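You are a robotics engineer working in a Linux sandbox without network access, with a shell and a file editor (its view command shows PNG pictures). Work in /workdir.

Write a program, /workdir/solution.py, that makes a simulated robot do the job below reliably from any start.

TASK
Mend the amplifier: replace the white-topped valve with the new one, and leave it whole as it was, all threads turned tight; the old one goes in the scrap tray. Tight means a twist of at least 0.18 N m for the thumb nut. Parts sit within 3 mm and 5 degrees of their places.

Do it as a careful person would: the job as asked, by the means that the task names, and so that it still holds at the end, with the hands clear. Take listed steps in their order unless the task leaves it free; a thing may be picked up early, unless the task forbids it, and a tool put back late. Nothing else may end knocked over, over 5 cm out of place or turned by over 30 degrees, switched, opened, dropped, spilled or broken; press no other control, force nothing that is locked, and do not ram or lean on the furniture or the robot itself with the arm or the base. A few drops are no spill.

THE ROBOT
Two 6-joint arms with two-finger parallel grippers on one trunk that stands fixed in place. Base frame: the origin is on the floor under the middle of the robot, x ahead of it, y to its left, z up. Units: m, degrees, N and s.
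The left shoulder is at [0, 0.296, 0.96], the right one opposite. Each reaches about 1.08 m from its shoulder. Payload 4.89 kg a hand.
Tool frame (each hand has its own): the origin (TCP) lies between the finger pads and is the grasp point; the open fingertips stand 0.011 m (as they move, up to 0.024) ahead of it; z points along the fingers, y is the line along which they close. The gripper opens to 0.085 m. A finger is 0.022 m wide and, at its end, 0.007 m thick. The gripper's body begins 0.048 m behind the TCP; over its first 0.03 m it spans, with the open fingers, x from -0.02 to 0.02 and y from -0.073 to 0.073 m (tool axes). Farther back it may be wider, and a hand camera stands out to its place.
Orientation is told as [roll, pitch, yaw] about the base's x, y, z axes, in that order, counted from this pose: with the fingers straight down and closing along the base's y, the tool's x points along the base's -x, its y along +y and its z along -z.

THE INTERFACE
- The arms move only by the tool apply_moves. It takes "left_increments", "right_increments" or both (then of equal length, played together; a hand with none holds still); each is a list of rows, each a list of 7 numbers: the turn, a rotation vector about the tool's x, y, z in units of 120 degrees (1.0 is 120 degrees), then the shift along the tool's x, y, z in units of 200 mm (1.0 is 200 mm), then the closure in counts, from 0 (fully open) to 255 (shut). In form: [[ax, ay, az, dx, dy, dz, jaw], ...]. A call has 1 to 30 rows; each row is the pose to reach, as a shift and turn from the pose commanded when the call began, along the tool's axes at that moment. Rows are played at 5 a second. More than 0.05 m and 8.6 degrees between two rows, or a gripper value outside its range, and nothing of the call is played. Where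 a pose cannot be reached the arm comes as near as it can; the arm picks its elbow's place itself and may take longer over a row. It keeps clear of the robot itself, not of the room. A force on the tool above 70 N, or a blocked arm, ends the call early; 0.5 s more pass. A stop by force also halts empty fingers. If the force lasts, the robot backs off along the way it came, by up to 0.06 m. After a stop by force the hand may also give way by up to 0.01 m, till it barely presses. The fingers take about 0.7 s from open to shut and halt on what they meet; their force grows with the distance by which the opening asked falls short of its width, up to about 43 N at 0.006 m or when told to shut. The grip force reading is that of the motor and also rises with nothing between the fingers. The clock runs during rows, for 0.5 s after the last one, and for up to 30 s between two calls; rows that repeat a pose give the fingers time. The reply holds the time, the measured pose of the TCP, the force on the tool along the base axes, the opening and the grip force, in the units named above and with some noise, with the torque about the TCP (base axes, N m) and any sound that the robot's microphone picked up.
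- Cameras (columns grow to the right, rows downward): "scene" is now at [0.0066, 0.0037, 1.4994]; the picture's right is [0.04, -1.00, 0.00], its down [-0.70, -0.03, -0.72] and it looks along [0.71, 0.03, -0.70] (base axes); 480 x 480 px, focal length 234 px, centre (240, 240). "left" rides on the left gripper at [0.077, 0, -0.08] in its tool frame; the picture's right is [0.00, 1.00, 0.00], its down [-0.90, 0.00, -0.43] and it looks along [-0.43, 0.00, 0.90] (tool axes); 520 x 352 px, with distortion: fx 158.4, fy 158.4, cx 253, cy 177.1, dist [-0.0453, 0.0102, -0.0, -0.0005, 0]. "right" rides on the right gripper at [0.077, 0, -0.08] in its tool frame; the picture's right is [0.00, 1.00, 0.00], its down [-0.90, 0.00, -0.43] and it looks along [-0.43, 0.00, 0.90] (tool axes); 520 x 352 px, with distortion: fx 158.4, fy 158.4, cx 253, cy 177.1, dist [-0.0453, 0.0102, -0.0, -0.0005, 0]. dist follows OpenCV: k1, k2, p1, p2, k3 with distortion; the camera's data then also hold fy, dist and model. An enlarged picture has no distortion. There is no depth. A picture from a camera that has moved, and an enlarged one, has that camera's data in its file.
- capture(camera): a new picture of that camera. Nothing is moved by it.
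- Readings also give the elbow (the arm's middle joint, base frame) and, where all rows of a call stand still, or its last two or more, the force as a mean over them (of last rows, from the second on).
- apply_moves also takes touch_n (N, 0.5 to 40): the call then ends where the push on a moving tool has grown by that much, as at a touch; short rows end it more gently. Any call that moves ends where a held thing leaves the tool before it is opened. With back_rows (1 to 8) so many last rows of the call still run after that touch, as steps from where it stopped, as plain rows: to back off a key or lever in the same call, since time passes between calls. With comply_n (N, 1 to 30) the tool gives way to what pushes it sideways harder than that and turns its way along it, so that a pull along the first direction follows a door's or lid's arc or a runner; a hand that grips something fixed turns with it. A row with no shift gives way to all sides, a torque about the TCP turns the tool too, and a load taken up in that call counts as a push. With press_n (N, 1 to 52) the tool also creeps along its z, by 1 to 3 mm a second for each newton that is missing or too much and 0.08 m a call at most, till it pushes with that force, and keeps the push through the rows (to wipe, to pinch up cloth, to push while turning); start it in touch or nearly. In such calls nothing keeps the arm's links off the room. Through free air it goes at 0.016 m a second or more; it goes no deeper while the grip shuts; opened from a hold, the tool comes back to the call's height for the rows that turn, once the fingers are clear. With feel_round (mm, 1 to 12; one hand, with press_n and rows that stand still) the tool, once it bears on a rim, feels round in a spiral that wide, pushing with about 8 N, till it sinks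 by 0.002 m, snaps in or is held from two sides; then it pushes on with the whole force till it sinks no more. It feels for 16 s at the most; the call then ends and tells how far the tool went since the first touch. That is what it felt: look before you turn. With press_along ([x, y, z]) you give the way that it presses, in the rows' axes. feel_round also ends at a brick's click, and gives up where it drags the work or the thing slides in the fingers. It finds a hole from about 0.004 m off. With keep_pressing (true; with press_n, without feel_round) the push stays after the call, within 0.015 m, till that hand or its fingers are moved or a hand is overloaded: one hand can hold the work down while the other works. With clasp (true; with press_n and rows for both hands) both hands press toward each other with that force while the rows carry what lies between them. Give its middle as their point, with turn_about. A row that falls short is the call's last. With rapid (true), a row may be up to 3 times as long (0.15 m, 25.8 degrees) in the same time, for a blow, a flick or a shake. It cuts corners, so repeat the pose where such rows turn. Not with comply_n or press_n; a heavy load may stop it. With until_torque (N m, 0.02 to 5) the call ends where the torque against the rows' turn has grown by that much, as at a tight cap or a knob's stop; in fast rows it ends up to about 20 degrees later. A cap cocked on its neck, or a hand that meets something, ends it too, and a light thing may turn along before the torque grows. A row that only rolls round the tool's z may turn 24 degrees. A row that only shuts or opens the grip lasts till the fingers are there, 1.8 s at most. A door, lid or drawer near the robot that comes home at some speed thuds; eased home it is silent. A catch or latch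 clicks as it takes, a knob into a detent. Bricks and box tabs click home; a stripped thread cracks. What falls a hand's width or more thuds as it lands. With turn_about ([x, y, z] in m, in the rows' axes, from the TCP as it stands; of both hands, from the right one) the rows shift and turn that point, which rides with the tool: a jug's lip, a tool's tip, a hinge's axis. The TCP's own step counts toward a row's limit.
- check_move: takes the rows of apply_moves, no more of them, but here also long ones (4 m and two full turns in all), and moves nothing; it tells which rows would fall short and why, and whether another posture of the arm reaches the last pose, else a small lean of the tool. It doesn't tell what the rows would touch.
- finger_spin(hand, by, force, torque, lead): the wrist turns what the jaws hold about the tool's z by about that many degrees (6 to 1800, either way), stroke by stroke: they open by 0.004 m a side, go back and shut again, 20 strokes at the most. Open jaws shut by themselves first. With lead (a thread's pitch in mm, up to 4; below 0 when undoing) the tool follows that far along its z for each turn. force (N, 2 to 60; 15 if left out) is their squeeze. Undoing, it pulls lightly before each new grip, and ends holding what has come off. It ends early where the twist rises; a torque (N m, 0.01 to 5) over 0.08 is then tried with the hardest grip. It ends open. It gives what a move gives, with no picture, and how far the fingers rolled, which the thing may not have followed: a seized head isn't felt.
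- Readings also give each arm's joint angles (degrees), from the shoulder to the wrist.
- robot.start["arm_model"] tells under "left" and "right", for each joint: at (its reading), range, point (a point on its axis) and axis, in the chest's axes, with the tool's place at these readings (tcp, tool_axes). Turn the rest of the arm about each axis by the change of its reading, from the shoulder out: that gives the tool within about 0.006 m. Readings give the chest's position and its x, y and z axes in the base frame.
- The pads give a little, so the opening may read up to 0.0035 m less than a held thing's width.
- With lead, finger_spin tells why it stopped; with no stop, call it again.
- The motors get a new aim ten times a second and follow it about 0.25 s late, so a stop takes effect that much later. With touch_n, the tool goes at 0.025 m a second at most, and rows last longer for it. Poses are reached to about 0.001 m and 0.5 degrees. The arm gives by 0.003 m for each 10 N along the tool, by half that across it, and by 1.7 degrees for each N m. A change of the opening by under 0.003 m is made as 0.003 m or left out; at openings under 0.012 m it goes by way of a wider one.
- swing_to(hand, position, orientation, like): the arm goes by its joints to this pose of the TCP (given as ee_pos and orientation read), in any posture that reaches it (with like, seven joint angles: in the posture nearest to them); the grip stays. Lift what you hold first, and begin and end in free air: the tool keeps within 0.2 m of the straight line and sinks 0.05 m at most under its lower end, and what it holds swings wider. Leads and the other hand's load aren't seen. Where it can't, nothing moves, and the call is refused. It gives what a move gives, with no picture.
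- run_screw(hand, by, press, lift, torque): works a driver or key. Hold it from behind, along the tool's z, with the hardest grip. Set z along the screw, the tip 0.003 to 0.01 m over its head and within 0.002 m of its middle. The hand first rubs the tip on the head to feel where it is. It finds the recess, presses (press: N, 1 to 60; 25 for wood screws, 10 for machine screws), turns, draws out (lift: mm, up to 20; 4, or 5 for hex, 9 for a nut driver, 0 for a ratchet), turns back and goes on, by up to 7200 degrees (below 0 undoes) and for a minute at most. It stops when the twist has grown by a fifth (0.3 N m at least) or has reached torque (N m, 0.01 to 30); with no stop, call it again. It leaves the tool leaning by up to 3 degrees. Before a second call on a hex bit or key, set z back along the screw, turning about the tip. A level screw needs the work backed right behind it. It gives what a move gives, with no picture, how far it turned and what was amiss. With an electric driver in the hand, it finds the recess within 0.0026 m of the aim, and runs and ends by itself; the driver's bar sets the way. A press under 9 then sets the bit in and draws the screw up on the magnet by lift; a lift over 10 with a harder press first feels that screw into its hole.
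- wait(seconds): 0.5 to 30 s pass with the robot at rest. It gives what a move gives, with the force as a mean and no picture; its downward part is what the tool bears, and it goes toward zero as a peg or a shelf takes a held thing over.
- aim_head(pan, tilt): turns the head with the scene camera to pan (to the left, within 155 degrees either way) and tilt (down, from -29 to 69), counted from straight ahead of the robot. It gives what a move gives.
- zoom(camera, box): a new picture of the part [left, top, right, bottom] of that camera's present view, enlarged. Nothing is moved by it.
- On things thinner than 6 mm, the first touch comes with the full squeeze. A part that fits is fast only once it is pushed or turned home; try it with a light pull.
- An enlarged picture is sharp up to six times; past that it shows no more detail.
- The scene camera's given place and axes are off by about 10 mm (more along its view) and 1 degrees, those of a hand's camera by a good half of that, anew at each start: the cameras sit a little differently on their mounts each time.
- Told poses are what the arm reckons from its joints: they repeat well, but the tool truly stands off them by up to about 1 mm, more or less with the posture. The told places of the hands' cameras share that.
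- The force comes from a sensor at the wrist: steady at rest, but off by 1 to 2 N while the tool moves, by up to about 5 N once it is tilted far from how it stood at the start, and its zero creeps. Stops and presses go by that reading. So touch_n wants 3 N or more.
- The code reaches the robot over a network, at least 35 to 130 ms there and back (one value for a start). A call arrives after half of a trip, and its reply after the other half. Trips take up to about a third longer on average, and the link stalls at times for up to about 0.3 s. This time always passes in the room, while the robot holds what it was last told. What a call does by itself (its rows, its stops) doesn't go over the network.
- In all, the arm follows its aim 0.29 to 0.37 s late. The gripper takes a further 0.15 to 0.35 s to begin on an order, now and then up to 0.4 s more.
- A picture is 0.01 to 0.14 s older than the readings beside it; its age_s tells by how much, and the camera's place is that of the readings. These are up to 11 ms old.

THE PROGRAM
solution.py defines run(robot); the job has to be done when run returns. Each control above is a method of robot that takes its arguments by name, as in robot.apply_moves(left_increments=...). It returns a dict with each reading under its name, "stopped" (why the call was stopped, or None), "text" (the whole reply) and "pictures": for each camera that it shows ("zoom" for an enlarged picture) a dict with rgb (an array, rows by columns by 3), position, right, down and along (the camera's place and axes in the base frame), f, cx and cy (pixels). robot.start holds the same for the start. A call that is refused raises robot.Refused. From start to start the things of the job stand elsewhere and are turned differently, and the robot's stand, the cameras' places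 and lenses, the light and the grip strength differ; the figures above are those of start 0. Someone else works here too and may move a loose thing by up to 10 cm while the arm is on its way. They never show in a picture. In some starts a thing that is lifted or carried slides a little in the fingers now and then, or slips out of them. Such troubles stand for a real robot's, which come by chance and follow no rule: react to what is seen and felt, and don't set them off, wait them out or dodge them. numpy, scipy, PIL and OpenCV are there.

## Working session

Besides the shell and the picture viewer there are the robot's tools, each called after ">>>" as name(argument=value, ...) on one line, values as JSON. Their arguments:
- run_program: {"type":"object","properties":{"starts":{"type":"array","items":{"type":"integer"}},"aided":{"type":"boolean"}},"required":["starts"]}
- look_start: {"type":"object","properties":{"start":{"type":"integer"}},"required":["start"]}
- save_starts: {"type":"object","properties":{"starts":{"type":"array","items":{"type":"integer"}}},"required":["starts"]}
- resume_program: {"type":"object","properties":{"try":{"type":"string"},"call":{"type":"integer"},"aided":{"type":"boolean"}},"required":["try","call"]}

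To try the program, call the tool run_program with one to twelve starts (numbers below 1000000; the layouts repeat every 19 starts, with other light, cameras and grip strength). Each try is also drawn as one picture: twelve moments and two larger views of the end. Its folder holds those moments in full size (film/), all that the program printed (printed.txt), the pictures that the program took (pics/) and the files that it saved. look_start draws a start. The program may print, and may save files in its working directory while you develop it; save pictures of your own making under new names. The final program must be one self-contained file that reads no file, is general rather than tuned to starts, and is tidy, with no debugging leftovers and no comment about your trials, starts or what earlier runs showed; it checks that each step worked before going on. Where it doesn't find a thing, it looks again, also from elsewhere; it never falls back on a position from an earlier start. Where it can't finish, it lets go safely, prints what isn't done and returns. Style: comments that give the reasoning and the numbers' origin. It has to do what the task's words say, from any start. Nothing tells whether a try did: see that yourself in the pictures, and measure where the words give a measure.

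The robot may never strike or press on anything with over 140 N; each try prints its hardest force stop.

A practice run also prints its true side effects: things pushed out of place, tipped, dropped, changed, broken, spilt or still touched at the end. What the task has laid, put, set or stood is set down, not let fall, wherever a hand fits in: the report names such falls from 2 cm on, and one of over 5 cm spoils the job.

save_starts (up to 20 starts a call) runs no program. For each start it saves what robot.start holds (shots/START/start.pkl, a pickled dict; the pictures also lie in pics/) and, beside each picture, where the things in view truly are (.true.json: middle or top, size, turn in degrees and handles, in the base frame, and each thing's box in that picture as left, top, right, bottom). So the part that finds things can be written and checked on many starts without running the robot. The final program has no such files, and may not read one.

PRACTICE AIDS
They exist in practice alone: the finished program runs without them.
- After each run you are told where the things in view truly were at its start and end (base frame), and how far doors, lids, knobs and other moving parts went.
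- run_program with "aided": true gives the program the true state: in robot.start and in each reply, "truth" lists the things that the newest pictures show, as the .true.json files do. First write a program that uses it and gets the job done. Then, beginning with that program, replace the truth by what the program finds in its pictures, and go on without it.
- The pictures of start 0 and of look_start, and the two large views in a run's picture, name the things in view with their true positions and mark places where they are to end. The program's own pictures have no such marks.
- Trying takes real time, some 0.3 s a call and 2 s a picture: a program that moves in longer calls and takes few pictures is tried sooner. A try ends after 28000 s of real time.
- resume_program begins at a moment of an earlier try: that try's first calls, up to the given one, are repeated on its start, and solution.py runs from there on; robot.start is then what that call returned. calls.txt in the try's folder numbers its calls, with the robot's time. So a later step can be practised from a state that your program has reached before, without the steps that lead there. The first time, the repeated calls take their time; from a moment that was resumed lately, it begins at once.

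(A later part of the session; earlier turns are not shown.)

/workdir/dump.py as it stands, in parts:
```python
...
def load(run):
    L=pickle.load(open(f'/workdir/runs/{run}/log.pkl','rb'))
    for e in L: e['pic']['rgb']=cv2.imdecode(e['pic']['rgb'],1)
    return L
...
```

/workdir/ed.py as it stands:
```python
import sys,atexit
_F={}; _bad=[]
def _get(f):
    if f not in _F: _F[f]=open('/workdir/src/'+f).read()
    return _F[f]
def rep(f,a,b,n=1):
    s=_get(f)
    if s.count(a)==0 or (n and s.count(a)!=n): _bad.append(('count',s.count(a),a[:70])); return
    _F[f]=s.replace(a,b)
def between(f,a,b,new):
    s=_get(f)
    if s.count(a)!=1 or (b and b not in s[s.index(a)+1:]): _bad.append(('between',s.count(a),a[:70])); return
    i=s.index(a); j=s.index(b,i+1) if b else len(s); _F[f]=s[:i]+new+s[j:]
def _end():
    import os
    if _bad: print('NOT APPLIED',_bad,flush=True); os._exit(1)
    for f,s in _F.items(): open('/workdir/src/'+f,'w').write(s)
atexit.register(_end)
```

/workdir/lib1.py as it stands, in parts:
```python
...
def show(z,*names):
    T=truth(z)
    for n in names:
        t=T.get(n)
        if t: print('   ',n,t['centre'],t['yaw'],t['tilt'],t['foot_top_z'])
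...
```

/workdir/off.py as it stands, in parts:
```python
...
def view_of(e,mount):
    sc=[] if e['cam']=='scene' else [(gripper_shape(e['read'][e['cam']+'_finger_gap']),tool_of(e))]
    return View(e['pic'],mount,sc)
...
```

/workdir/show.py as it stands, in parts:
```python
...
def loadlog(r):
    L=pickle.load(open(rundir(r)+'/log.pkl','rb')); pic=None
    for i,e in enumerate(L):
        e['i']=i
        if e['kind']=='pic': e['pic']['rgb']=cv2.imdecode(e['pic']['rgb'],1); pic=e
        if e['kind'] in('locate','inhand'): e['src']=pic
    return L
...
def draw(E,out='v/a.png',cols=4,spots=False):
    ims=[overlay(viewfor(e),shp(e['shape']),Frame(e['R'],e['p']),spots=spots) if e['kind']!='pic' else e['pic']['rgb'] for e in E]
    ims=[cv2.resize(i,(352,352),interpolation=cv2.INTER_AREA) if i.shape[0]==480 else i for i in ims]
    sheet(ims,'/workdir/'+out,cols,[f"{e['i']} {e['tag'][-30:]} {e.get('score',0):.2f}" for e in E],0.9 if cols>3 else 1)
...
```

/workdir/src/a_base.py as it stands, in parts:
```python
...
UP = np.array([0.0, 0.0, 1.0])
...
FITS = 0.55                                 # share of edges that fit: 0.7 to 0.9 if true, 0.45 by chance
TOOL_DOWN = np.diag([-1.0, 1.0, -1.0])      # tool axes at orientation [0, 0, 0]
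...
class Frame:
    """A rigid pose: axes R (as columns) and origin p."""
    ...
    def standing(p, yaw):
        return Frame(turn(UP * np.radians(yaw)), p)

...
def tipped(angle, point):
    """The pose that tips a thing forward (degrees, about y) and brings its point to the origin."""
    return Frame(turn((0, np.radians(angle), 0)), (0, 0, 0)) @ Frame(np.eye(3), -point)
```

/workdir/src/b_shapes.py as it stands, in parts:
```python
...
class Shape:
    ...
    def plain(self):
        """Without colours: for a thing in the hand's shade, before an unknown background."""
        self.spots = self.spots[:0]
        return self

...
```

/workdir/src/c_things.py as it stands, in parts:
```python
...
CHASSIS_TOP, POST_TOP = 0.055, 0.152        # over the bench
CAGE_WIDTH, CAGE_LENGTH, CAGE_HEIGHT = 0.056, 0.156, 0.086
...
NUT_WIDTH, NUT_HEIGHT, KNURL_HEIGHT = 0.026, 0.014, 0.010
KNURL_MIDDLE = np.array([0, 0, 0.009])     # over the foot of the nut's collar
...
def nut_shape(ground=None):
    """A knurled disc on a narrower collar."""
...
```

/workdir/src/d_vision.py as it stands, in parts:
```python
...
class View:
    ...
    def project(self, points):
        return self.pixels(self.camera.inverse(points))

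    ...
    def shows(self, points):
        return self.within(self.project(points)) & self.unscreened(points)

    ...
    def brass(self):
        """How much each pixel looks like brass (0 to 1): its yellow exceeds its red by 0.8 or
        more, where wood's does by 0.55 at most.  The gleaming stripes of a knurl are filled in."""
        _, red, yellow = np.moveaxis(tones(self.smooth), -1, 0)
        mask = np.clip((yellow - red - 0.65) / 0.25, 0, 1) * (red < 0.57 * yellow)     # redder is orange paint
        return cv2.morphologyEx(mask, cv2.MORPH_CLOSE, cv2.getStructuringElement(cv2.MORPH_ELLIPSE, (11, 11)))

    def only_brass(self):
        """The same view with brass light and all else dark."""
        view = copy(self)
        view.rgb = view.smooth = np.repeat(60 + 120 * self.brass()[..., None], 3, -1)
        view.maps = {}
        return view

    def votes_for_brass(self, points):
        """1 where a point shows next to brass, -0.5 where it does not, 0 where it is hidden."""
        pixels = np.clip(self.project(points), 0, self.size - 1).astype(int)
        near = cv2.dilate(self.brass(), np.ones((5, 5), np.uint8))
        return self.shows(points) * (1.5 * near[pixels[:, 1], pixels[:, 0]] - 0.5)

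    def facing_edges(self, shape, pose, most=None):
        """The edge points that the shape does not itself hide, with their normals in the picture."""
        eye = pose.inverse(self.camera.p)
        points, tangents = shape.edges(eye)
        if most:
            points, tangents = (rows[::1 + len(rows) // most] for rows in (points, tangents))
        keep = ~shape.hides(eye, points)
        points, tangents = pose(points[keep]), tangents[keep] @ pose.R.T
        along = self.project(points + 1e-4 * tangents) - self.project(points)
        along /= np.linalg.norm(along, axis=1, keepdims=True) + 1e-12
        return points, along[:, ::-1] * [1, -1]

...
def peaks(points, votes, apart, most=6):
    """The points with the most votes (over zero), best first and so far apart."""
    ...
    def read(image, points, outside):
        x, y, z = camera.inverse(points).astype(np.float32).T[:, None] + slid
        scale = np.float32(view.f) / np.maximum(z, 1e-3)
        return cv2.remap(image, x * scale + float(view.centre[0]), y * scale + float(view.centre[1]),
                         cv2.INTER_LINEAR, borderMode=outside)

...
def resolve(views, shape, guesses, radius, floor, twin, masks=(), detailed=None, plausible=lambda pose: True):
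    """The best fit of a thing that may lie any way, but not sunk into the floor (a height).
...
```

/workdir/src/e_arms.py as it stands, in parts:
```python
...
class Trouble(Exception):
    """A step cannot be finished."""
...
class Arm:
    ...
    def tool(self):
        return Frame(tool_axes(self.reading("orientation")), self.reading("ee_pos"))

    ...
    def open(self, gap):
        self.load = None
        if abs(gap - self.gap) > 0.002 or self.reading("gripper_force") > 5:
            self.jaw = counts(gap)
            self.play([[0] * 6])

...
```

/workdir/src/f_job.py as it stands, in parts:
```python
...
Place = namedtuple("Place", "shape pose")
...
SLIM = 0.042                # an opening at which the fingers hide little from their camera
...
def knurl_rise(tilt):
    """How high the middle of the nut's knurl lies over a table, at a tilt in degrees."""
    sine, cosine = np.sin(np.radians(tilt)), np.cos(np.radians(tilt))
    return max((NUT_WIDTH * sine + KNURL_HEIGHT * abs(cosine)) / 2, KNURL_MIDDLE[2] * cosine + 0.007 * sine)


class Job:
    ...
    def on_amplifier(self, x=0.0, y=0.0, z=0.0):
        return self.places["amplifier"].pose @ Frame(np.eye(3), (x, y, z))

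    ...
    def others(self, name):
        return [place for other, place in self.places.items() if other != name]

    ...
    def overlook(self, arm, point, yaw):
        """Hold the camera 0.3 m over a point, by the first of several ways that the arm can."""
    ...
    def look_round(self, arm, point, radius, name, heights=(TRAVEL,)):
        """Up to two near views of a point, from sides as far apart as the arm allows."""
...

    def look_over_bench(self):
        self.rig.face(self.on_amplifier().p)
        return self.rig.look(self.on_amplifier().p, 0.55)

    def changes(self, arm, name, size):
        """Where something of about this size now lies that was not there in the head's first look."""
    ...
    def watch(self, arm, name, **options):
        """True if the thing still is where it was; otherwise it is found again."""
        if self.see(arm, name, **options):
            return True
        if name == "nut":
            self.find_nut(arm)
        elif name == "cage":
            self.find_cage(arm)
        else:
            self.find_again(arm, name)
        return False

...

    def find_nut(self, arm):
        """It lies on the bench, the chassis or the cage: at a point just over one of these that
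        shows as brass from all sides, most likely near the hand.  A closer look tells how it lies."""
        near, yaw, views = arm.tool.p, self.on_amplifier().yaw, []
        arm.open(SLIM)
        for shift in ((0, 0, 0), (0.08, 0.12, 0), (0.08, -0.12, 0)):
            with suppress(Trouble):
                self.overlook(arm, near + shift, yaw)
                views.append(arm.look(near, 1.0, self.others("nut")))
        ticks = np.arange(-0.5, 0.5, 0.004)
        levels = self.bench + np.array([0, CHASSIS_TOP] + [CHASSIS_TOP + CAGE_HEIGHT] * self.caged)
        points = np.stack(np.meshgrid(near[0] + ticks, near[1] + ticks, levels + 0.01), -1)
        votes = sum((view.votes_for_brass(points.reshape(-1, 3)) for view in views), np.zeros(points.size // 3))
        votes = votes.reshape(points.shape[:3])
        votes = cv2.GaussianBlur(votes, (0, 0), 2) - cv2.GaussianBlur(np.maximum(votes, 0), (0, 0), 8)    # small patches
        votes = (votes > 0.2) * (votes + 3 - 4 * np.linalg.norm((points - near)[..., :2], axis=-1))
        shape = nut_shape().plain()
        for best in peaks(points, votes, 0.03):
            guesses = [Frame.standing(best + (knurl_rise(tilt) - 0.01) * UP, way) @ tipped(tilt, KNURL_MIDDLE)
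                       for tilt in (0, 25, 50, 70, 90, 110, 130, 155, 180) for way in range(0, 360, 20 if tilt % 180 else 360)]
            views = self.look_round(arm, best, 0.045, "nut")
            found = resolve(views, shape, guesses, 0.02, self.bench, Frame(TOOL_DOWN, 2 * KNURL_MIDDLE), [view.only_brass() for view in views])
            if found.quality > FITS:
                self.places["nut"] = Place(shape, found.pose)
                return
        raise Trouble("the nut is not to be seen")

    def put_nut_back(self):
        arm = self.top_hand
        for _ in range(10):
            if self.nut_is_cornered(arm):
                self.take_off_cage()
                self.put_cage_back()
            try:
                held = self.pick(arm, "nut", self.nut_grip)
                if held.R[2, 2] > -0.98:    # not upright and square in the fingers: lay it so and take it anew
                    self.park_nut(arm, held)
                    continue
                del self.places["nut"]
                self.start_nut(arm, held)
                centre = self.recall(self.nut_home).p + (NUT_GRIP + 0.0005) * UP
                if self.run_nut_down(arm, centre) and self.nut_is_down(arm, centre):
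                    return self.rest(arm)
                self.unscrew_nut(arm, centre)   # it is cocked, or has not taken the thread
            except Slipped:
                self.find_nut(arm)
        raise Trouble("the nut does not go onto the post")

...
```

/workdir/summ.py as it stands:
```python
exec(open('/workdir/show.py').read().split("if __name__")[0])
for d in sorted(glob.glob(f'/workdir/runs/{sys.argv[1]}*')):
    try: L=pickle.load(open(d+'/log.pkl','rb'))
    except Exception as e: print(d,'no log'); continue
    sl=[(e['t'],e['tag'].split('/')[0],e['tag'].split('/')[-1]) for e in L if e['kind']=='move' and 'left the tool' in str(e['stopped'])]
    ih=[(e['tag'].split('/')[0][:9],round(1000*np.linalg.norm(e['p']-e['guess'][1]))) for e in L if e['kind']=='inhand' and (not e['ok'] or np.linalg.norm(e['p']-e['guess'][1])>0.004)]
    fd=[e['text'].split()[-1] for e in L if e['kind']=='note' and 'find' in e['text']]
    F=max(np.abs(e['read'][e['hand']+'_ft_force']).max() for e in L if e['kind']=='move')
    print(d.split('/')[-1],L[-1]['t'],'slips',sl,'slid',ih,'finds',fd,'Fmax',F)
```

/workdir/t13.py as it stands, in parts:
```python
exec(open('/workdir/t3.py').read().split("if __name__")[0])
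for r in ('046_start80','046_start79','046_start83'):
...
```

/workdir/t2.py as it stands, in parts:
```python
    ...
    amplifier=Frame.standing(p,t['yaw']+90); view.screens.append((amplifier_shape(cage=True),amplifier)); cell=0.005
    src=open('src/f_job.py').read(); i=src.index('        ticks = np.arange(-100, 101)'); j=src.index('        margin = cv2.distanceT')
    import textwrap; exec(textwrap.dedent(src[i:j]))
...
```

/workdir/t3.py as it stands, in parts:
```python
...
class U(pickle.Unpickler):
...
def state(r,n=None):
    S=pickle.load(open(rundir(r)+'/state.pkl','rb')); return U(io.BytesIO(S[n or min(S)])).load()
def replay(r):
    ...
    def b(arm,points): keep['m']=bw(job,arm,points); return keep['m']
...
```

>>> run_program(starts=[107,108,109,110,111,112,113,114,115,116,117,118], aided=true)

```text
start 107: the program ran to its end; ended at 465 s after 242 calls; force stops 0; side effects: none; picture: runs/048_start107/film.png
truly, at the start (base frame, m): guitar amplifier middle [0.45, -0.125, 0.926], turned -89.0 degrees; valve cage middle [0.429, -0.125, 0.948], turned -89.0 degrees; brown output valve middle [0.43, -0.168, 0.934], turned -89.0 degrees; new valve middle [0.493, 0.102, 0.904], turned -116.0 degrees; thumb nut middle [0.429, -0.125, 0.998], turned -89.0 degrees; white-topped valve middle [0.428, -0.082, 0.937], turned -89.0 degrees; scrap top [0.5, 0.325, 0.854], turned -98.0 degrees; guitar pick middle [0.659, -0.225, 0.857], turned -70.0 degrees; guitar pick middle [0.689, -0.256, 0.857], turned -30.0 degrees; guitar tuner middle [0.7, -0.13, 0.865], turned -90.0 degrees
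truly, at the end (base frame, m): guitar amplifier middle [0.45, -0.125, 0.926], turned -89.0 degrees; valve cage middle [0.429, -0.124, 0.948], turned -89.0 degrees; brown output valve middle [0.43, -0.168, 0.934], turned -89.0 degrees; new valve middle [0.427, -0.082, 0.937], turned -89.0 degrees; thumb nut middle [0.429, -0.125, 0.998], turned -8.0 degrees; white-topped valve middle [0.509, 0.329, 0.87], turned -99.0 degrees; scrap top [0.5, 0.325, 0.854], turned -98.0 degrees; scrap tray middle [0.5, 0.325, 0.865], turned -98.0 degrees
truly, parts that move: tuner power key slides from 0 (shut) to 2 (open) mm: -0 at the start, -0 to -0 on the way, -0 at the end; low e string tuning key turns from -3600 (shut) to 1080 (open) degrees: 0 at the start, 0 to 0 on the way, 0 at the end; a string tuning key turns from -3600 (shut) to 1080 (open) degrees: 0 at the start, 0 to 0 on the way, 0 at the end; d string tuning key turns from -3600 (shut) to 1080 (open) degrees: 0 at the start, 0 to 0 on the way, 0 at the end
139.2 take_off_nut/unscrew_nut/park_nut/carry_nut/carry ['stopped in row 8 (right hand): the held thing left the tool; the commanded ']
The amplifier is mended.
time 465.2

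start 108: the program ran to its end; ended at 434 s after 222 calls; force stops 0; side effects: none; picture: runs/048_start108/film.png
truly, at the start (base frame, m): guitar amplifier middle [0.551, -0.242, 0.926], turned -93.0 degrees; valve cage middle [0.53, -0.241, 0.948], turned -93.0 degrees; brown output valve middle [0.527, -0.284, 0.934], turned -93.0 degrees; new valve middle [0.601, 0.086, 0.904], turned -115.0 degrees; thumb nut middle [0.53, -0.241, 0.998], turned -93.0 degrees; white-topped valve middle [0.532, -0.198, 0.937], turned -93.0 degrees; scrap top [0.584, 0.251, 0.854], turned -76.0 degrees; valve holder middle [0.601, 0.086, 0.861], turned -115.0 degrees
truly, at the end (base frame, m): guitar amplifier middle [0.551, -0.242, 0.926], turned -93.0 degrees; valve cage middle [0.53, -0.241, 0.948], turned -93.0 degrees; brown output valve middle [0.527, -0.284, 0.934], turned -93.0 degrees; new valve middle [0.532, -0.198, 0.937], turned -93.0 degrees; thumb nut middle [0.53, -0.241, 0.998], turned -117.0 degrees; white-topped valve middle [0.585, 0.253, 0.87], turned 102.0 degrees; scrap top [0.584, 0.251, 0.854], turned -76.0 degrees; scrap tray middle [0.584, 0.251, 0.865], turned -76.0 degrees
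truly, parts that move: tuner power key slides from 0 (shut) to 2 (open) mm: -0 at the start, -0 to -0 on the way, -0 at the end; a string tuning key turns from -3600 (shut) to 1080 (open) degrees: 0 at the start, 0 to 0 on the way, 0 at the end; low e string tuning key turns from -3600 (shut) to 1080 (open) degrees: 0 at the start, 0 to 0 on the way, 0 at the end; d string tuning key turns from -3600 (shut) to 1080 (open) degrees: 0 at the start, 0 to 0 on the way, 0 at the end
The amplifier is mended.
time 434.3

start 109: the program ran to its end; ended at 437 s after 219 calls; force stops 0; side effects: none; picture: runs/048_start109/film.png
truly, at the start (base frame, m): guitar amplifier middle [0.67, -0.139, 0.926], turned -105.0 degrees; valve cage middle [0.65, -0.134, 0.948], turned -105.0 degrees; brown output valve middle [0.639, -0.175, 0.934], turned -105.0 degrees; new valve middle [0.7, 0.148, 0.904], turned -67.0 degrees; thumb nut middle [0.65, -0.134, 0.998], turned -105.0 degrees; white-topped valve middle [0.661, -0.092, 0.937], turned -105.0 degrees; scrap top [0.702, 0.31, 0.854], turned -107.0 degrees; valve holder middle [0.7, 0.148, 0.861], turned -67.0 degrees
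truly, at the end (base frame, m): guitar amplifier middle [0.67, -0.139, 0.926], turned -105.0 degrees; valve cage middle [0.651, -0.133, 0.948], turned -105.0 degrees; brown output valve middle [0.639, -0.175, 0.934], turned -105.0 degrees; new valve middle [0.661, -0.092, 0.937], turned -105.0 degrees; thumb nut middle [0.65, -0.134, 0.998], turned -111.0 degrees; white-topped valve middle [0.699, 0.312, 0.87], turned 72.0 degrees; scrap top [0.702, 0.31, 0.854], turned -107.0 degrees
truly, parts that move: tuner power key slides from 0 (shut) to 2 (open) mm: -0 at the start, -0 to -0 on the way, -0 at the end; low e string tuning key turns from -3600 (shut) to 1080 (open) degrees: 0 at the start, 0 to 0 on the way, 0 at the end; a string tuning key turns from -3600 (shut) to 1080 (open) degrees: 0 at the start, 0 to 0 on the way, 0 at the end; d string tuning key turns from -3600 (shut) to 1080 (open) degrees: 0 at the start, 0 to 0 on the way, 0 at the end
The amplifier is mended.
time 437.4

start 110: the program ran to its end; ended at 446 s after 218 calls; force stops 0; side effects: none; picture: runs/048_start110/film.png
truly, at the start (base frame, m): guitar amplifier middle [0.711, -0.137, 0.926], turned -103.0 degrees; valve cage middle [0.691, -0.133, 0.948], turned -103.0 degrees; brown output valve middle [0.681, -0.175, 0.934], turned -103.0 degrees; new valve middle [0.739, 0.084, 0.904], turned -89.0 degrees; white-topped valve middle [0.7, -0.091, 0.937], turned -103.0 degrees; scrap top [0.698, 0.21, 0.854], turned -86.0 degrees; scrap tray middle [0.698, 0.21, 0.865], turned -86.0 degrees; valve holder middle [0.739, 0.084, 0.861], turned -89.0 degrees
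truly, at the end (base frame, m): guitar amplifier middle [0.711, -0.137, 0.926], turned -103.0 degrees; valve cage middle [0.691, -0.132, 0.948], turned -103.0 degrees; brown output valve middle [0.681, -0.175, 0.934], turned -103.0 degrees; new valve middle [0.7, -0.091, 0.937], turned -103.0 degrees; thumb nut middle [0.691, -0.133, 0.998], turned -133.0 degrees; white-topped valve middle [0.693, 0.211, 0.87], turned 94.0 degrees; scrap top [0.698, 0.21, 0.854], turned -86.0 degrees
truly, parts that move: tuner power key slides from 0 (shut) to 2 (open) mm: -0 at the start, -0 to -0 on the way, -0 at the end; low e string tuning key turns from -3600 (shut) to 1080 (open) degrees: 0 at the start, 0 to 0 on the way, 0 at the end; a string tuning key turns from -3600 (shut) to 1080 (open) degrees: 0 at the start, 0 to 0 on the way, 0 at the end; d string tuning key turns from -3600 (shut) to 1080 (open) degrees: 0 at the start, 0 to 0 on the way, 0 at the end
The amplifier is mended.
time 445.6

start 111: the program ran to its end; ended at 456 s after 222 calls; force stops 0; side effects: none; picture: runs/048_start111/film.png
truly, at the start (base frame, m): guitar amplifier middle [0.726, -0.029, 0.926], turned -73.0 degrees; valve cage middle [0.706, -0.035, 0.948], turned -73.0 degrees; brown output valve middle [0.718, -0.076, 0.934], turned -73.0 degrees; new valve middle [0.767, 0.179, 0.904], turned -58.0 degrees; thumb nut middle [0.706, -0.035, 0.998], turned -73.0 degrees; white-topped valve middle [0.694, 0.006, 0.937], turned -73.0 degrees; scrap top [0.737, 0.404, 0.854], turned -108.0 degrees
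truly, at the end (base frame, m): guitar amplifier middle [0.726, -0.029, 0.926], turned -73.0 degrees; valve cage middle [0.706, -0.035, 0.948], turned -74.0 degrees; brown output valve middle [0.718, -0.076, 0.934], turned -73.0 degrees; new valve middle [0.694, 0.006, 0.937], turned -73.0 degrees; thumb nut middle [0.706, -0.035, 0.998], turned -58.0 degrees; white-topped valve middle [0.739, 0.405, 0.87], turned 72.0 degrees; scrap top [0.737, 0.404, 0.854], turned -108.0 degrees
truly, parts that move: a string tuning key turns from -3600 (shut) to 1080 (open) degrees: 0 at the start, 0 to 0 on the way, 0 at the end; tuner power key slides from 0 (shut) to 2 (open) mm: -0 at the start, -0 to -0 on the way, -0 at the end; low e string tuning key turns from -3600 (shut) to 1080 (open) degrees: 0 at the start, 0 to 0 on the way, 0 at the end; d string tuning key turns from -3600 (shut) to 1080 (open) degrees: 0 at the start, 0 to 0 on the way, 0 at the end
The amplifier is mended.
time 456.0

start 112: the program ran to its end; ended at 478 s after 237 calls; force stops 0; side effects: none; picture: runs/048_start112/film.png
truly, at the start (base frame, m): guitar amplifier middle [0.704, -0.223, 0.926], turned -98.0 degrees; valve cage middle [0.683, -0.22, 0.948], turned -98.0 degrees; brown output valve middle [0.677, -0.263, 0.934], turned -98.0 degrees; new valve middle [0.773, -0.027, 0.904], turned -111.0 degrees; thumb nut middle [0.683, -0.22, 0.998], turned -98.0 degrees; white-topped valve middle [0.689, -0.178, 0.937], turned -98.0 degrees; scrap top [0.669, 0.232, 0.854], turned -71.0 degrees
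truly, at the end (base frame, m): guitar amplifier middle [0.704, -0.223, 0.926], turned -98.0 degrees; valve cage middle [0.683, -0.22, 0.948], turned -98.0 degrees; brown output valve middle [0.677, -0.263, 0.934], turned -98.0 degrees; new valve middle [0.688, -0.178, 0.937], turned -98.0 degrees; thumb nut middle [0.683, -0.22, 0.998], turned -146.0 degrees; white-topped valve middle [0.678, 0.234, 0.87], turned 109.0 degrees; scrap top [0.669, 0.232, 0.854], turned -71.0 degrees
truly, parts that move: tuner power key slides from 0 (shut) to 2 (open) mm: -0 at the start, -0 to -0 on the way, -0 at the end; low e string tuning key turns from -3600 (shut) to 1080 (open) degrees: 0 at the start, 0 to 0 on the way, 0 at the end; a string tuning key turns from -3600 (shut) to 1080 (open) degrees: 0 at the start, 0 to 0 on the way, 0 at the end; d string tuning key turns from -3600 (shut) to 1080 (open) degrees: 0 at the start, 0 to 0 on the way, 0 at the end
322.0 put_nut_back/start_nut/carry_nut/carry ['heard: thud', 'stopped in row 9 (right hand): the held thing left the tool; the commanded ']
The amplifier is mended.
time 478.4

start 113: the program ran to its end; ended at 441 s after 217 calls; force stops 0; side effects: none; picture: runs/048_start113/film.png
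truly, at the start (base frame, m): guitar amplifier middle [0.496, -0.204, 0.926], turned -75.0 degrees; valve cage middle [0.475, -0.209, 0.948], turned -75.0 degrees; brown output valve middle [0.486, -0.251, 0.934], turned -75.0 degrees; new valve middle [0.403, 0.058, 0.904], turned -82.0 degrees; thumb nut middle [0.475, -0.209, 0.998], turned -75.0 degrees; white-topped valve middle [0.464, -0.167, 0.937], turned -75.0 degrees; scrap top [0.546, 0.202, 0.854], turned -86.0 degrees; valve holder middle [0.403, 0.058, 0.861], turned -82.0 degrees; guitar pick middle [0.659, -0.325, 0.857], turned -70.0 degrees; guitar pick middle [0.69, -0.356, 0.857], turned -30.0 degrees; guitar tuner middle [0.7, -0.23, 0.865], turned -90.0 degrees; scrap tray middle [0.546, 0.202, 0.865], turned -86.0 degrees
truly, at the end (base frame, m): guitar amplifier middle [0.496, -0.204, 0.926], turned -75.0 degrees; valve cage middle [0.476, -0.21, 0.948], turned -76.0 degrees; brown output valve middle [0.486, -0.251, 0.934], turned -75.0 degrees; new valve middle [0.464, -0.167, 0.937], turned -75.0 degrees; thumb nut middle [0.475, -0.209, 0.998], turned -70.0 degrees; white-topped valve middle [0.547, 0.204, 0.87], turned 94.0 degrees; scrap top [0.546, 0.202, 0.854], turned -86.0 degrees; scrap tray middle [0.546, 0.202, 0.865], turned -86.0 degrees
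truly, parts that move: tuner power key slides from 0 (shut) to 2 (open) mm: -0 at the start, -0 to -0 on the way, -0 at the end; a string tuning key turns from -3600 (shut) to 1080 (open) degrees: 0 at the start, 0 to 0 on the way, 0 at the end; d string tuning key turns from -3600 (shut) to 1080 (open) degrees: 0 at the start, 0 to 0 on the way, 0 at the end; low e string tuning key turns from -3600 (shut) to 1080 (open) degrees: 0 at the start, 0 to 0 on the way, 0 at the end
The amplifier is mended.
time 440.8

start 114: the program ran to its end; ended at 443 s after 214 calls; force stops 0; side effects: none; picture: runs/048_start114/film.png
truly, at the start (base frame, m): guitar amplifier middle [0.753, -0.169, 0.926], turned -87.0 degrees; valve cage middle [0.732, -0.17, 0.948], turned -87.0 degrees; brown output valve middle [0.734, -0.213, 0.934], turned -87.0 degrees; new valve middle [0.702, 0.025, 0.904], turned -98.0 degrees; thumb nut middle [0.732, -0.17, 0.998], turned -87.0 degrees; white-topped valve middle [0.73, -0.127, 0.937], turned -87.0 degrees; scrap top [0.781, 0.16, 0.854], turned -71.0 degrees; valve holder middle [0.702, 0.025, 0.861], turned -98.0 degrees
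truly, at the end (base frame, m): guitar amplifier middle [0.753, -0.168, 0.926], turned -87.0 degrees; valve cage middle [0.733, -0.169, 0.948], turned -87.0 degrees; brown output valve middle [0.734, -0.212, 0.934], turned -87.0 degrees; new valve middle [0.73, -0.127, 0.937], turned -87.0 degrees; thumb nut middle [0.732, -0.17, 0.998], turned -70.0 degrees; white-topped valve middle [0.779, 0.162, 0.87], turned 109.0 degrees; scrap top [0.781, 0.16, 0.854], turned -71.0 degrees
truly, parts that move: a string tuning key turns from -3600 (shut) to 1080 (open) degrees: 0 at the start, 0 to 0 on the way, 0 at the end; d string tuning key turns from -3600 (shut) to 1080 (open) degrees: 0 at the start, 0 to 0 on the way, 0 at the end; tuner power key slides from 0 (shut) to 2 (open) mm: -0 at the start, -0 to -0 on the way, -0 at the end; low e string tuning key turns from -3600 (shut) to 1080 (open) degrees: 0 at the start, 0 to 0 on the way, 0 at the end
The amplifier is mended.
time 442.8

start 115: the program ran to its end; ended at 438 s after 220 calls; force stops 0; side effects: none; picture: runs/048_start115/film.png
truly, at the start (base frame, m): guitar amplifier middle [0.633, -0.173, 0.926], turned -93.0 degrees; valve cage middle [0.612, -0.172, 0.948], turned -93.0 degrees; brown output valve middle [0.61, -0.214, 0.934], turned -93.0 degrees; new valve middle [0.606, 0.125, 0.904], turned -72.0 degrees; thumb nut middle [0.612, -0.172, 0.998], turned -93.0 degrees; white-topped valve middle [0.614, -0.129, 0.937], turned -93.0 degrees; scrap top [0.623, 0.242, 0.854], turned -84.0 degrees; valve holder middle [0.606, 0.125, 0.861], turned -72.0 degrees; scrap tray middle [0.623, 0.242, 0.865], turned -84.0 degrees
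truly, at the end (base frame, m): guitar amplifier middle [0.633, -0.173, 0.926], turned -93.0 degrees; valve cage middle [0.612, -0.172, 0.948], turned -93.0 degrees; brown output valve middle [0.61, -0.214, 0.934], turned -93.0 degrees; new valve middle [0.614, -0.129, 0.937], turned -93.0 degrees; thumb nut middle [0.612, -0.172, 0.998], turned -119.0 degrees; white-topped valve middle [0.618, 0.249, 0.87], turned 98.0 degrees; scrap top [0.623, 0.243, 0.854], turned -84.0 degrees; scrap tray middle [0.623, 0.243, 0.865], turned -84.0 degrees
truly, parts that move: tuner power key slides from 0 (shut) to 2 (open) mm: -0 at the start, -0 to -0 on the way, -0 at the end; d string tuning key turns from -3600 (shut) to 1080 (open) degrees: 0 at the start, 0 to 0 on the way, 0 at the end; a string tuning key turns from -3600 (shut) to 1080 (open) degrees: 0 at the start, 0 to 0 on the way, 0 at the end
The amplifier is mended.
time 438.2

start 116: the program ran to its end; ended at 492 s after 238 calls; force stops 0; side effects: none; picture: runs/048_start116/film.png
truly, at the start (base frame, m): guitar amplifier middle [0.637, -0.14, 0.926], turned -78.0 degrees; valve cage middle [0.617, -0.144, 0.948], turned -78.0 degrees; brown output valve middle [0.626, -0.186, 0.934], turned -78.0 degrees; new valve middle [0.78, 0.092, 0.904], turned -94.0 degrees; thumb nut middle [0.617, -0.144, 0.998], turned -78.0 degrees; white-topped valve middle [0.608, -0.102, 0.937], turned -78.0 degrees; scrap top [0.677, 0.293, 0.854], turned -120.0 degrees
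truly, at the end (base frame, m): guitar amplifier middle [0.637, -0.14, 0.926], turned -78.0 degrees; valve cage middle [0.616, -0.145, 0.948], turned -78.0 degrees; brown output valve middle [0.626, -0.186, 0.934], turned -78.0 degrees; new valve middle [0.608, -0.103, 0.937], turned -78.0 degrees; thumb nut middle [0.617, -0.144, 0.998], turned -151.0 degrees; white-topped valve middle [0.672, 0.295, 0.87], turned 59.0 degrees; scrap top [0.677, 0.292, 0.854], turned -120.0 degrees
truly, parts that move: tuner power key slides from 0 (shut) to 2 (open) mm: -0 at the start, -0 to -0 on the way, -0 at the end; low e string tuning key turns from -3600 (shut) to 1080 (open) degrees: 0 at the start, 0 to 0 on the way, 0 at the end; a string tuning key turns from -3600 (shut) to 1080 (open) degrees: 0 at the start, 0 to 0 on the way, 0 at the end; d string tuning key turns from -3600 (shut) to 1080 (open) degrees: 0 at the start, 0 to 0 on the way, 0 at the end
The amplifier is mended.
time 492.3

start 117: the program ran to its end; ended at 444 s after 220 calls; force stops 0; side effects: none; picture: runs/048_start117/film.png
truly, at the start (base frame, m): guitar amplifier middle [0.678, -0.069, 0.926], turned -114.0 degrees; valve cage middle [0.659, -0.061, 0.948], turned -114.0 degrees; brown output valve middle [0.642, -0.1, 0.934], turned -114.0 degrees; new valve middle [0.667, 0.138, 0.904], turned -82.0 degrees; thumb nut middle [0.659, -0.061, 0.998], turned -114.0 degrees; white-topped valve middle [0.676, -0.021, 0.937], turned -114.0 degrees; scrap top [0.746, 0.277, 0.854], turned -78.0 degrees
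truly, at the end (base frame, m): guitar amplifier middle [0.678, -0.069, 0.926], turned -114.0 degrees; valve cage middle [0.658, -0.061, 0.948], turned -114.0 degrees; brown output valve middle [0.642, -0.1, 0.934], turned -114.0 degrees; new valve middle [0.676, -0.021, 0.937], turned -114.0 degrees; thumb nut middle [0.659, -0.061, 0.998], turned -107.0 degrees; white-topped valve middle [0.753, 0.276, 0.87], turned 102.0 degrees; scrap top [0.746, 0.277, 0.854], turned -78.0 degrees
truly, parts that move: a string tuning key turns from -3600 (shut) to 1080 (open) degrees: 0 at the start, 0 to 0 on the way, 0 at the end; d string tuning key turns from -3600 (shut) to 1080 (open) degrees: 0 at the start, 0 to 0 on the way, 0 at the end; tuner power key slides from 0 (shut) to 2 (open) mm: -0 at the start, -0 to -0 on the way, -0 at the end; low e string tuning key turns from -3600 (shut) to 1080 (open) degrees: 0 at the start, 0 to 0 on the way, 0 at the end
The amplifier is mended.
time 444.2

start 118: the program ran to its end; ended at 339 s after 186 calls; force stops 0; side effects: none; picture: runs/048_start118/film.png
truly, at the start (base frame, m): guitar amplifier middle [0.65, 0.373, 0.926], turned -49.0 degrees; valve cage middle [0.634, 0.359, 0.948], turned -49.0 degrees; brown output valve middle [0.663, 0.327, 0.934], turned -49.0 degrees; new valve middle [0.497, 0.485, 0.904], turned -47.0 degrees; thumb nut middle [0.634, 0.359, 0.998], turned -49.0 degrees; white-topped valve middle [0.606, 0.392, 0.937], turned -49.0 degrees; scrap top [0.283, 0.646, 0.854], turned -35.0 degrees; fret wire box middle [0.537, 0.792, 0.863], turned -48.0 degrees; scrap tray middle [0.283, 0.646, 0.865], turned -35.0 degrees; valve holder middle [0.497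, 0.485, 0.861], turned -47.0 degrees; d string tuning key middle [0.636, 0.734, 0.872], turned to 0.0 degrees (shut -3600.0, open 1080.0); a string tuning key middle [0.664, 0.706, 0.872], turned to 0.0 degrees (shut -3600.0, open 1080.0); offcut dish middle [0.661, 0.619, 0.871], turned -45.0 degrees; low e string tuning key middle [0.693, 0.678, 0.872], turned to 0.0 degrees (shut -3600.0, open 1080.0)
truly, at the end (base frame, m): guitar amplifier middle [0.65, 0.373, 0.926], turned -49.0 degrees; valve cage middle [0.634, 0.359, 0.948], turned -49.0 degrees; brown output valve middle [0.663, 0.327, 0.934], turned -49.0 degrees; new valve middle [0.606, 0.391, 0.937], turned -49.0 degrees; thumb nut middle [0.853, 0.095, 0.857], turned -161.0 degrees; white-topped valve middle [0.285, 0.655, 0.87], turned -36.0 degrees; scrap top [0.283, 0.646, 0.854], turned -35.0 degrees; valve holder middle [0.497, 0.485, 0.861], turned -47.0 degrees
truly, parts that move: d string tuning key turns from -3600 (shut) to 1080 (open) degrees: 0 at the start, 0 to 0 on the way, 0 at the end; a string tuning key turns from -3600 (shut) to 1080 (open) degrees: 0 at the start, 0 to 0 on the way, 0 at the end; low e string tuning key turns from -3600 (shut) to 1080 (open) degrees: 0 at the start, 0 to 0 on the way, 0 at the end; tuner power key slides from 0 (shut) to 2 (open) mm: -0 at the start, -0 to -0 on the way, -0 at the end
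GAVE UP Trouble('the nut is not to be seen') ['put_nut_back:1446', 'pick:1108', 'watch:1045', 'g:1921', 'find_nut:1437']
Stopped, because the nut is not to be seen. Not done: put the nut back and tighten it.
time 339.4
```

```bash
cd /workdir && python3 summ.py 048 | cut -c1-220; python3 show.py 048_start118 all 240 400 | cut -c1-200 | tail -22; python3 t3.py 048 | cut -c1-150;  python3 - <<'E'
exec(open('/workdir/show.py').read().split("if __name__")[0])
L=loadlog('048_start118'); E=[e for e in L if e['kind']=='pic' and 'put_nut_back' in e['tag']][:8]
draw(E,'v/b.png',cols=4)
E
```

```text
048_start107 465.2 slips [(139.2, 'take_off_nut', 'carry')] slid [] finds ['find_nut'] Fmax 24.9
048_start108 434.3 slips [] slid [] finds [] Fmax 23.6
048_start109 437.4 slips [] slid [('fit_new_v', 6)] finds [] Fmax 23.8
048_start110 445.6 slips [] slid [] finds [] Fmax 23.1
048_start111 456.0 slips [] slid [] finds [] Fmax 22.4
048_start112 478.4 slips [(322.0, 'put_nut_back', 'carry')] slid [('put_nut_b', 4)] finds ['find_nut'] Fmax 22.6
048_start113 440.8 slips [] slid [('fit_new_v', 7), ('put_cage_', 10)] finds [] Fmax 23.3
048_start114 442.8 slips [] slid [] finds [] Fmax 24.2
048_start115 438.2 slips [] slid [] finds [] Fmax 22.7
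048_start116 492.3 slips [] slid [('put_cage_', 4)] finds ['find_nut'] Fmax 22.1
048_start117 444.2 slips [] slid [('put_cage_', 0), ('put_cage_', 0)] finds [] Fmax 22.9
048_start118 339.4 slips [] slid [] finds ['find_nut'] Fmax 22.8
048_start107 True right [('[60 -300]', 0), ('[-20 -220]', 0)]
048_start108 True right [('[60 -280]', 0), ('[-20 -220]', 0)]
048_start109 True right [('[140 -260]', 30), ('[40 -280]', 0)]
048_start110 True right [('[140 -280]', 0), ('[40 -220]', 0)]
048_start111 True right [('[-20 -280]', -15), ('[-100 -200]', 0)]
048_start112 True right [('[80 -280]', 0), ('[-20 -220]', 0)]
048_start113 True right [('[-60 -320]', -15), ('[-100 -180]', 0)]
048_start114 True right [('[-0 -280]', 0), ('[-80 -220]', 0)]
048_start115 True right [('[60 -300]', 0), ('[-40 -220]', 0)]
048_start116 True right [('[20 -320]', -15), ('[-60 -240]', 0)]
048_start117 True right [('[180 -260]', 15), ('[60 -220]', 0)]
048_start118 True left [('[40 -280]', 15), ('[-60 -300]', 0)]
```

View /workdir/v/b.png

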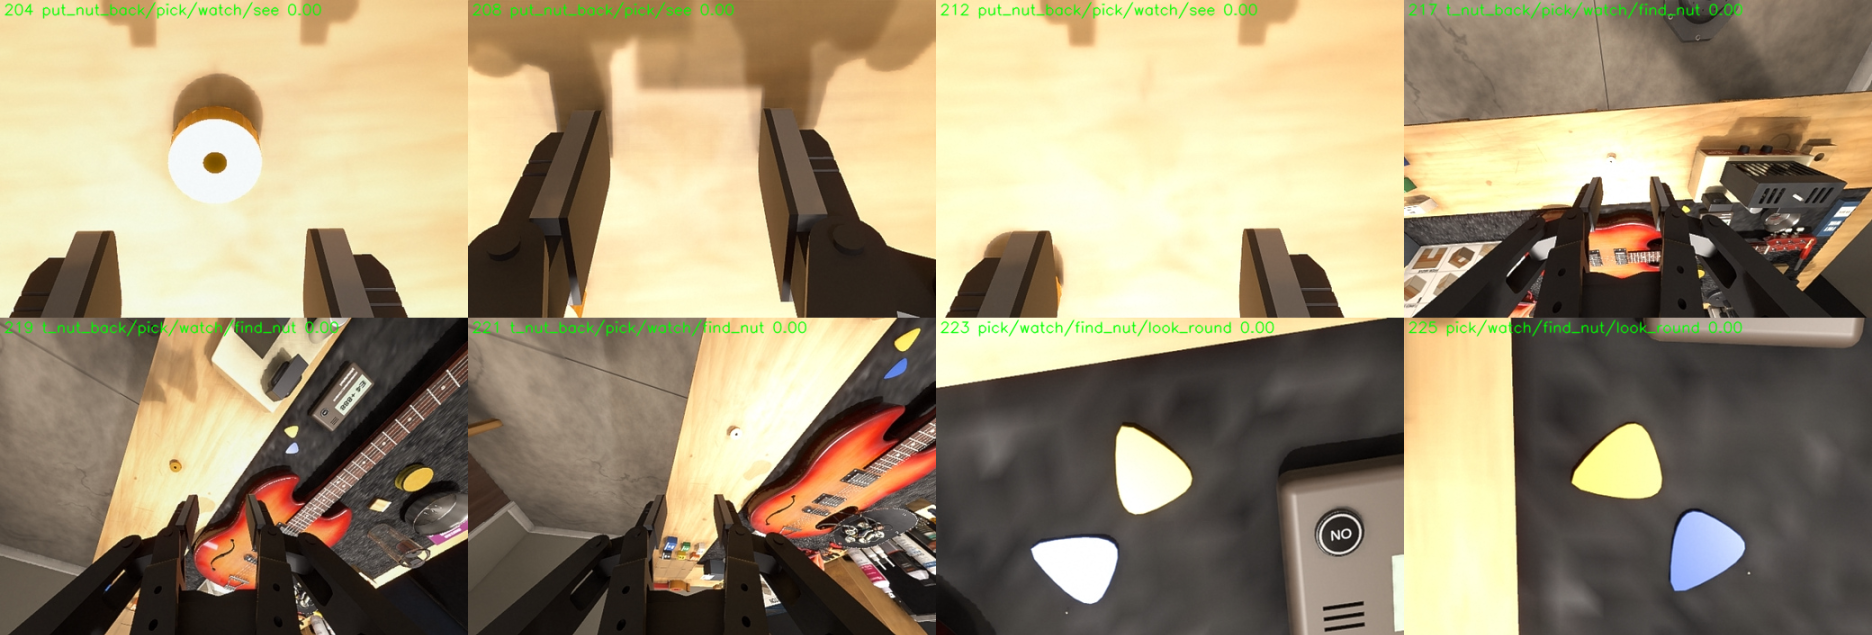

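```bash
cd /workdir && cat > p1.py <<'E'
from ed import *
between('d_vision.py','    def votes_for_brass','    def facing_edges','''    def votes_for_brass(self, points):
        """1 where a point shows next to brass, -0.5 where it does not, 0 where it is hidden or in a lamp's glare."""
        columns, rows = np.clip(self.project(points), 0, self.size - 1).astype(int).T
        near, glare = cv2.dilate(self.brass(), np.ones((5, 5), np.uint8)), self.smooth[..., :2].min(-1) > 0.9 * self.smooth.max()
        return self.shows(points) * (near - 0.5 * (1 - near) * ~glare)[rows, columns]

''')
between('f_job.py','    def find_nut(self, arm):','    def put_nut_back','''    def leads_to_nut(self, arm):
        """It lies on the bench, the chassis or the cage: at a point just over one of these that shows as
        brass from all sides, most likely near the hand.  Or else it is where the bench has changed."""
        near, yaw, views = arm.tool.p, self.on_amplifier().yaw, []
        arm.open(SLIM)
        for shift in ((0, 0, 0), (0.08, 0.12, 0), (0.08, -0.12, 0)):
            with suppress(Trouble):
                self.overlook(arm, near + shift, yaw)
                views.append(arm.look(near, 1.0, self.others("nut")))
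        ticks = np.arange(-0.5, 0.5, 0.004)
        levels = self.bench + np.array([0, CHASSIS_TOP] + [CHASSIS_TOP + CAGE_HEIGHT] * self.caged)
        points = np.stack(np.meshgrid(near[0] + ticks, near[1] + ticks, levels + 0.01), -1)
        for voters in [views] + [[view] for view in views]:     # a gleam may hide the colour from all sides but one
            votes = sum((view.votes_for_brass(points.reshape(-1, 3)) for view in voters), np.zeros(points.size // 3))
            votes = votes.reshape(points.shape[:3])
            votes = cv2.GaussianBlur(votes, (0, 0), 2) - cv2.GaussianBlur(np.maximum(votes, 0), (0, 0), 8)    # small patches
            votes = (votes > 0.2) * (votes + 3 - 4 * np.linalg.norm((points - near)[..., :2], axis=-1))
            yield from peaks(points, votes, 0.03, 2 * len(voters))
        yield from self.changes(arm, "nut", NUT_WIDTH)

    def find_nut(self, arm):
        """Two near views of each lead tell whether the nut is there, and how it lies."""
        shape, tried = nut_shape().plain(), []
        for point in self.leads_to_nut(arm):
            if any(np.linalg.norm(point - other) < 0.012 for other in tried):
                continue
            tried.append(point)
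            guesses = [Frame.standing(point + (knurl_rise(tilt) - 0.01) * UP, way) @ tipped(tilt, KNURL_MIDDLE)
                       for tilt in (0, 25, 50, 70, 90, 110, 130, 155, 180) for way in range(0, 360, 20 if tilt % 180 else 360)]
            views = self.look_round(arm, point, 0.045, "nut")
            found = resolve(views, shape, guesses, 0.02, self.bench, Frame(TOOL_DOWN, 2 * KNURL_MIDDLE), [view.only_brass() for view in views])
            if found.quality > FITS:
                self.places["nut"] = Place(shape, found.pose)
                return
        raise Trouble("the nut is not to be seen")

''')
E
python3 p1.py; python3 build.py; cat > t15.py <<'E'
exec(open('/workdir/t3.py').read().split("if __name__")[0])
# replay the leads for the nut
for d in sorted(glob.glob('/workdir/runs/04[4-9]*')):
    try: L=loadlog(d); S=pickle.load(open(d+'/state.pkl','rb'))
    except Exception: continue
    for e in L:
        if e['kind']=='note' and e['text'].endswith('find_nut'):
            job=state(d,int(e['text'].split()[1])); arm=job.top_hand
            P=[]
            for x in L[e['i']+1:]:
                if x['kind']=='pic':
                    if x['tag'].endswith(('find_nut','leads_to_nut')): P.append(x)
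                    else: break
            if not P: continue
            t=P[-1]['truth'].get('thumb nut'); it=iter(P)
            def look(p,r,screens=()):
                x=next(it,None)
                if x is None: raise Trouble()
                v=view_of(x,arm.mount); v.screens+=list(screens); return v
            arm.look=look; arm.open=lambda g:None; job.overlook=lambda *a:None; job.changes=lambda *a:[]
            print(d[-12:],[round(1000*np.linalg.norm(p-t['centre'])) for p in job.leads_to_nut(arm)])
        if e['kind']=='note' and e['text'].endswith('find_cage'):
            job=state(d,int(e['text'].split()[1])); arm=job.top_hand
            x=next((x for x in L[e['i']+1:] if x['kind']=='pic' and x['tag'].endswith('look_over_bench')),None)
            if x is None or 'nut' not in job.places: continue
            t=x['truth'].get('thumb nut'); job.rest=lambda a:None; job.look_over_bench=lambda: view_of(x,job.rig.head_mount)
            print('   head',d[-12:],[round(1000*np.linalg.norm(p-t['centre'])) for p in job.changes(arm,'nut',NUT_WIDTH)])
E
python3 t15.py
```

```text
1836 lines
unused [] []
   head /044_start40 [817, 835, 456, 572]
   head /044_start40 [817, 835, 454, 570]
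   head /044_start40 [817, 835, 454, 570]
   head /044_start40 [817, 835, 570, 454]
   head /044_start40 [817, 835, 454, 570]
   head /044_start40 [817, 835, 454, 570]
   head /044_start40 [818, 836, 454, 570]
   head /044_start40 [817, 835, 570, 435]
   head /044_start48 [243, 97, 284, 577]
   head /044_start49 [73, 40, 113, 616]
/044_start57 [4, 203, 200, 240, 270, 197, 203, 72, 181, 4, 59]
/044_start57 [3, 223, 240, 3, 60, 3, 61]
/044_start57 [5, 251, 211, 193, 198, 5, 56, 3, 53, 60, 8]
/044_start57 [3, 253, 59, 177, 213, 197, 3, 60, 3, 58, 65, 3]
/045_start51 [2, 59, 237, 194, 2, 59, 61, 4, 2, 58]
/045_start52 [5, 299, 211, 246, 482, 383, 5, 55, 5, 60, 5, 53]
   head /045_start59 [420, 529, 314, 250]
   head /045_start60 [172, 576, 594, 82]
   head /045_start62 [59, 21, 99, 50]
/045_start62 [4, 231, 60, 193, 239, 265, 4, 61, 4, 61, 4, 61]
   head /045_start64 [657, 281, 679, 322]
   head /046_start53 [278, 309, 14, 542]
   head /046_start53 [14, 542, 324, 304]
   head /046_start54 [70, 33, 10, 47]
   head /046_start54 [97, 76, 131, 101]
   head /046_start69 [19, 264]
   head /046_start78 [337, 9, 211, 297]
   head /046_start79 [166, 168, 129, 279]
   head /046_start79 [109, 146, 161, 125]
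   head /046_start79 [109, 146, 130, 168]
   head /046_start79 [109, 146, 161, 130]
   head /046_start79 [109, 168, 146, 137]
   head /046_start80 [159, 75, 113, 152]
   head /046_start81 [8, 360, 643, 321]
   head /046_start83 [160, 181, 322, 305]
   head /046_start83 [154, 169, 278, 271]
   head /047_start53 [316, 275, 14, 527]
   head /047_start53 [561, 129, 186, 576]
/047_start69 [6, 263, 194, 548, 6, 81, 4, 106, 4]
   head /047_start69 [98, 143, 81, 245]
   head /047_start69 [685, 688, 680, 15]
   head /047_start78 [368, 10, 324, 222]
   head /047_start78 [737, 733, 743, 7]
   head /047_start79 [156, 165, 118, 269]
   head /047_start79 [93, 129, 269, 315]
   head /047_start79 [224, 209, 97, 263]
   head /047_start79 [227, 228, 265, 111]
   head /047_start80 [168, 74, 281, 107]
   head /047_start80 [166, 177, 196, 261]
   head /047_start81 [282, 400, 327, 12]
   head /047_start81 [156, 160, 169, 80]
/047_start81 [6, 61, 596, 65, 4, 4, 60, 68, 6]
   head /047_start83 [341, 308, 341, 300]
   head /047_start83 [212, 201, 186, 290]
048_start107 [3, 279, 208, 229, 301, 458, 4, 207, 3, 209, 4, 158]
048_start112 [3, 255, 213, 433, 3, 63, 3, 59]
048_start116 [4, 64, 170, 168, 202, 544, 64, 4, 4, 59, 68, 4]
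048_start118 [64, 6, 283, 322, 212, 293, 217, 321, 3, 64, 213, 237]
```

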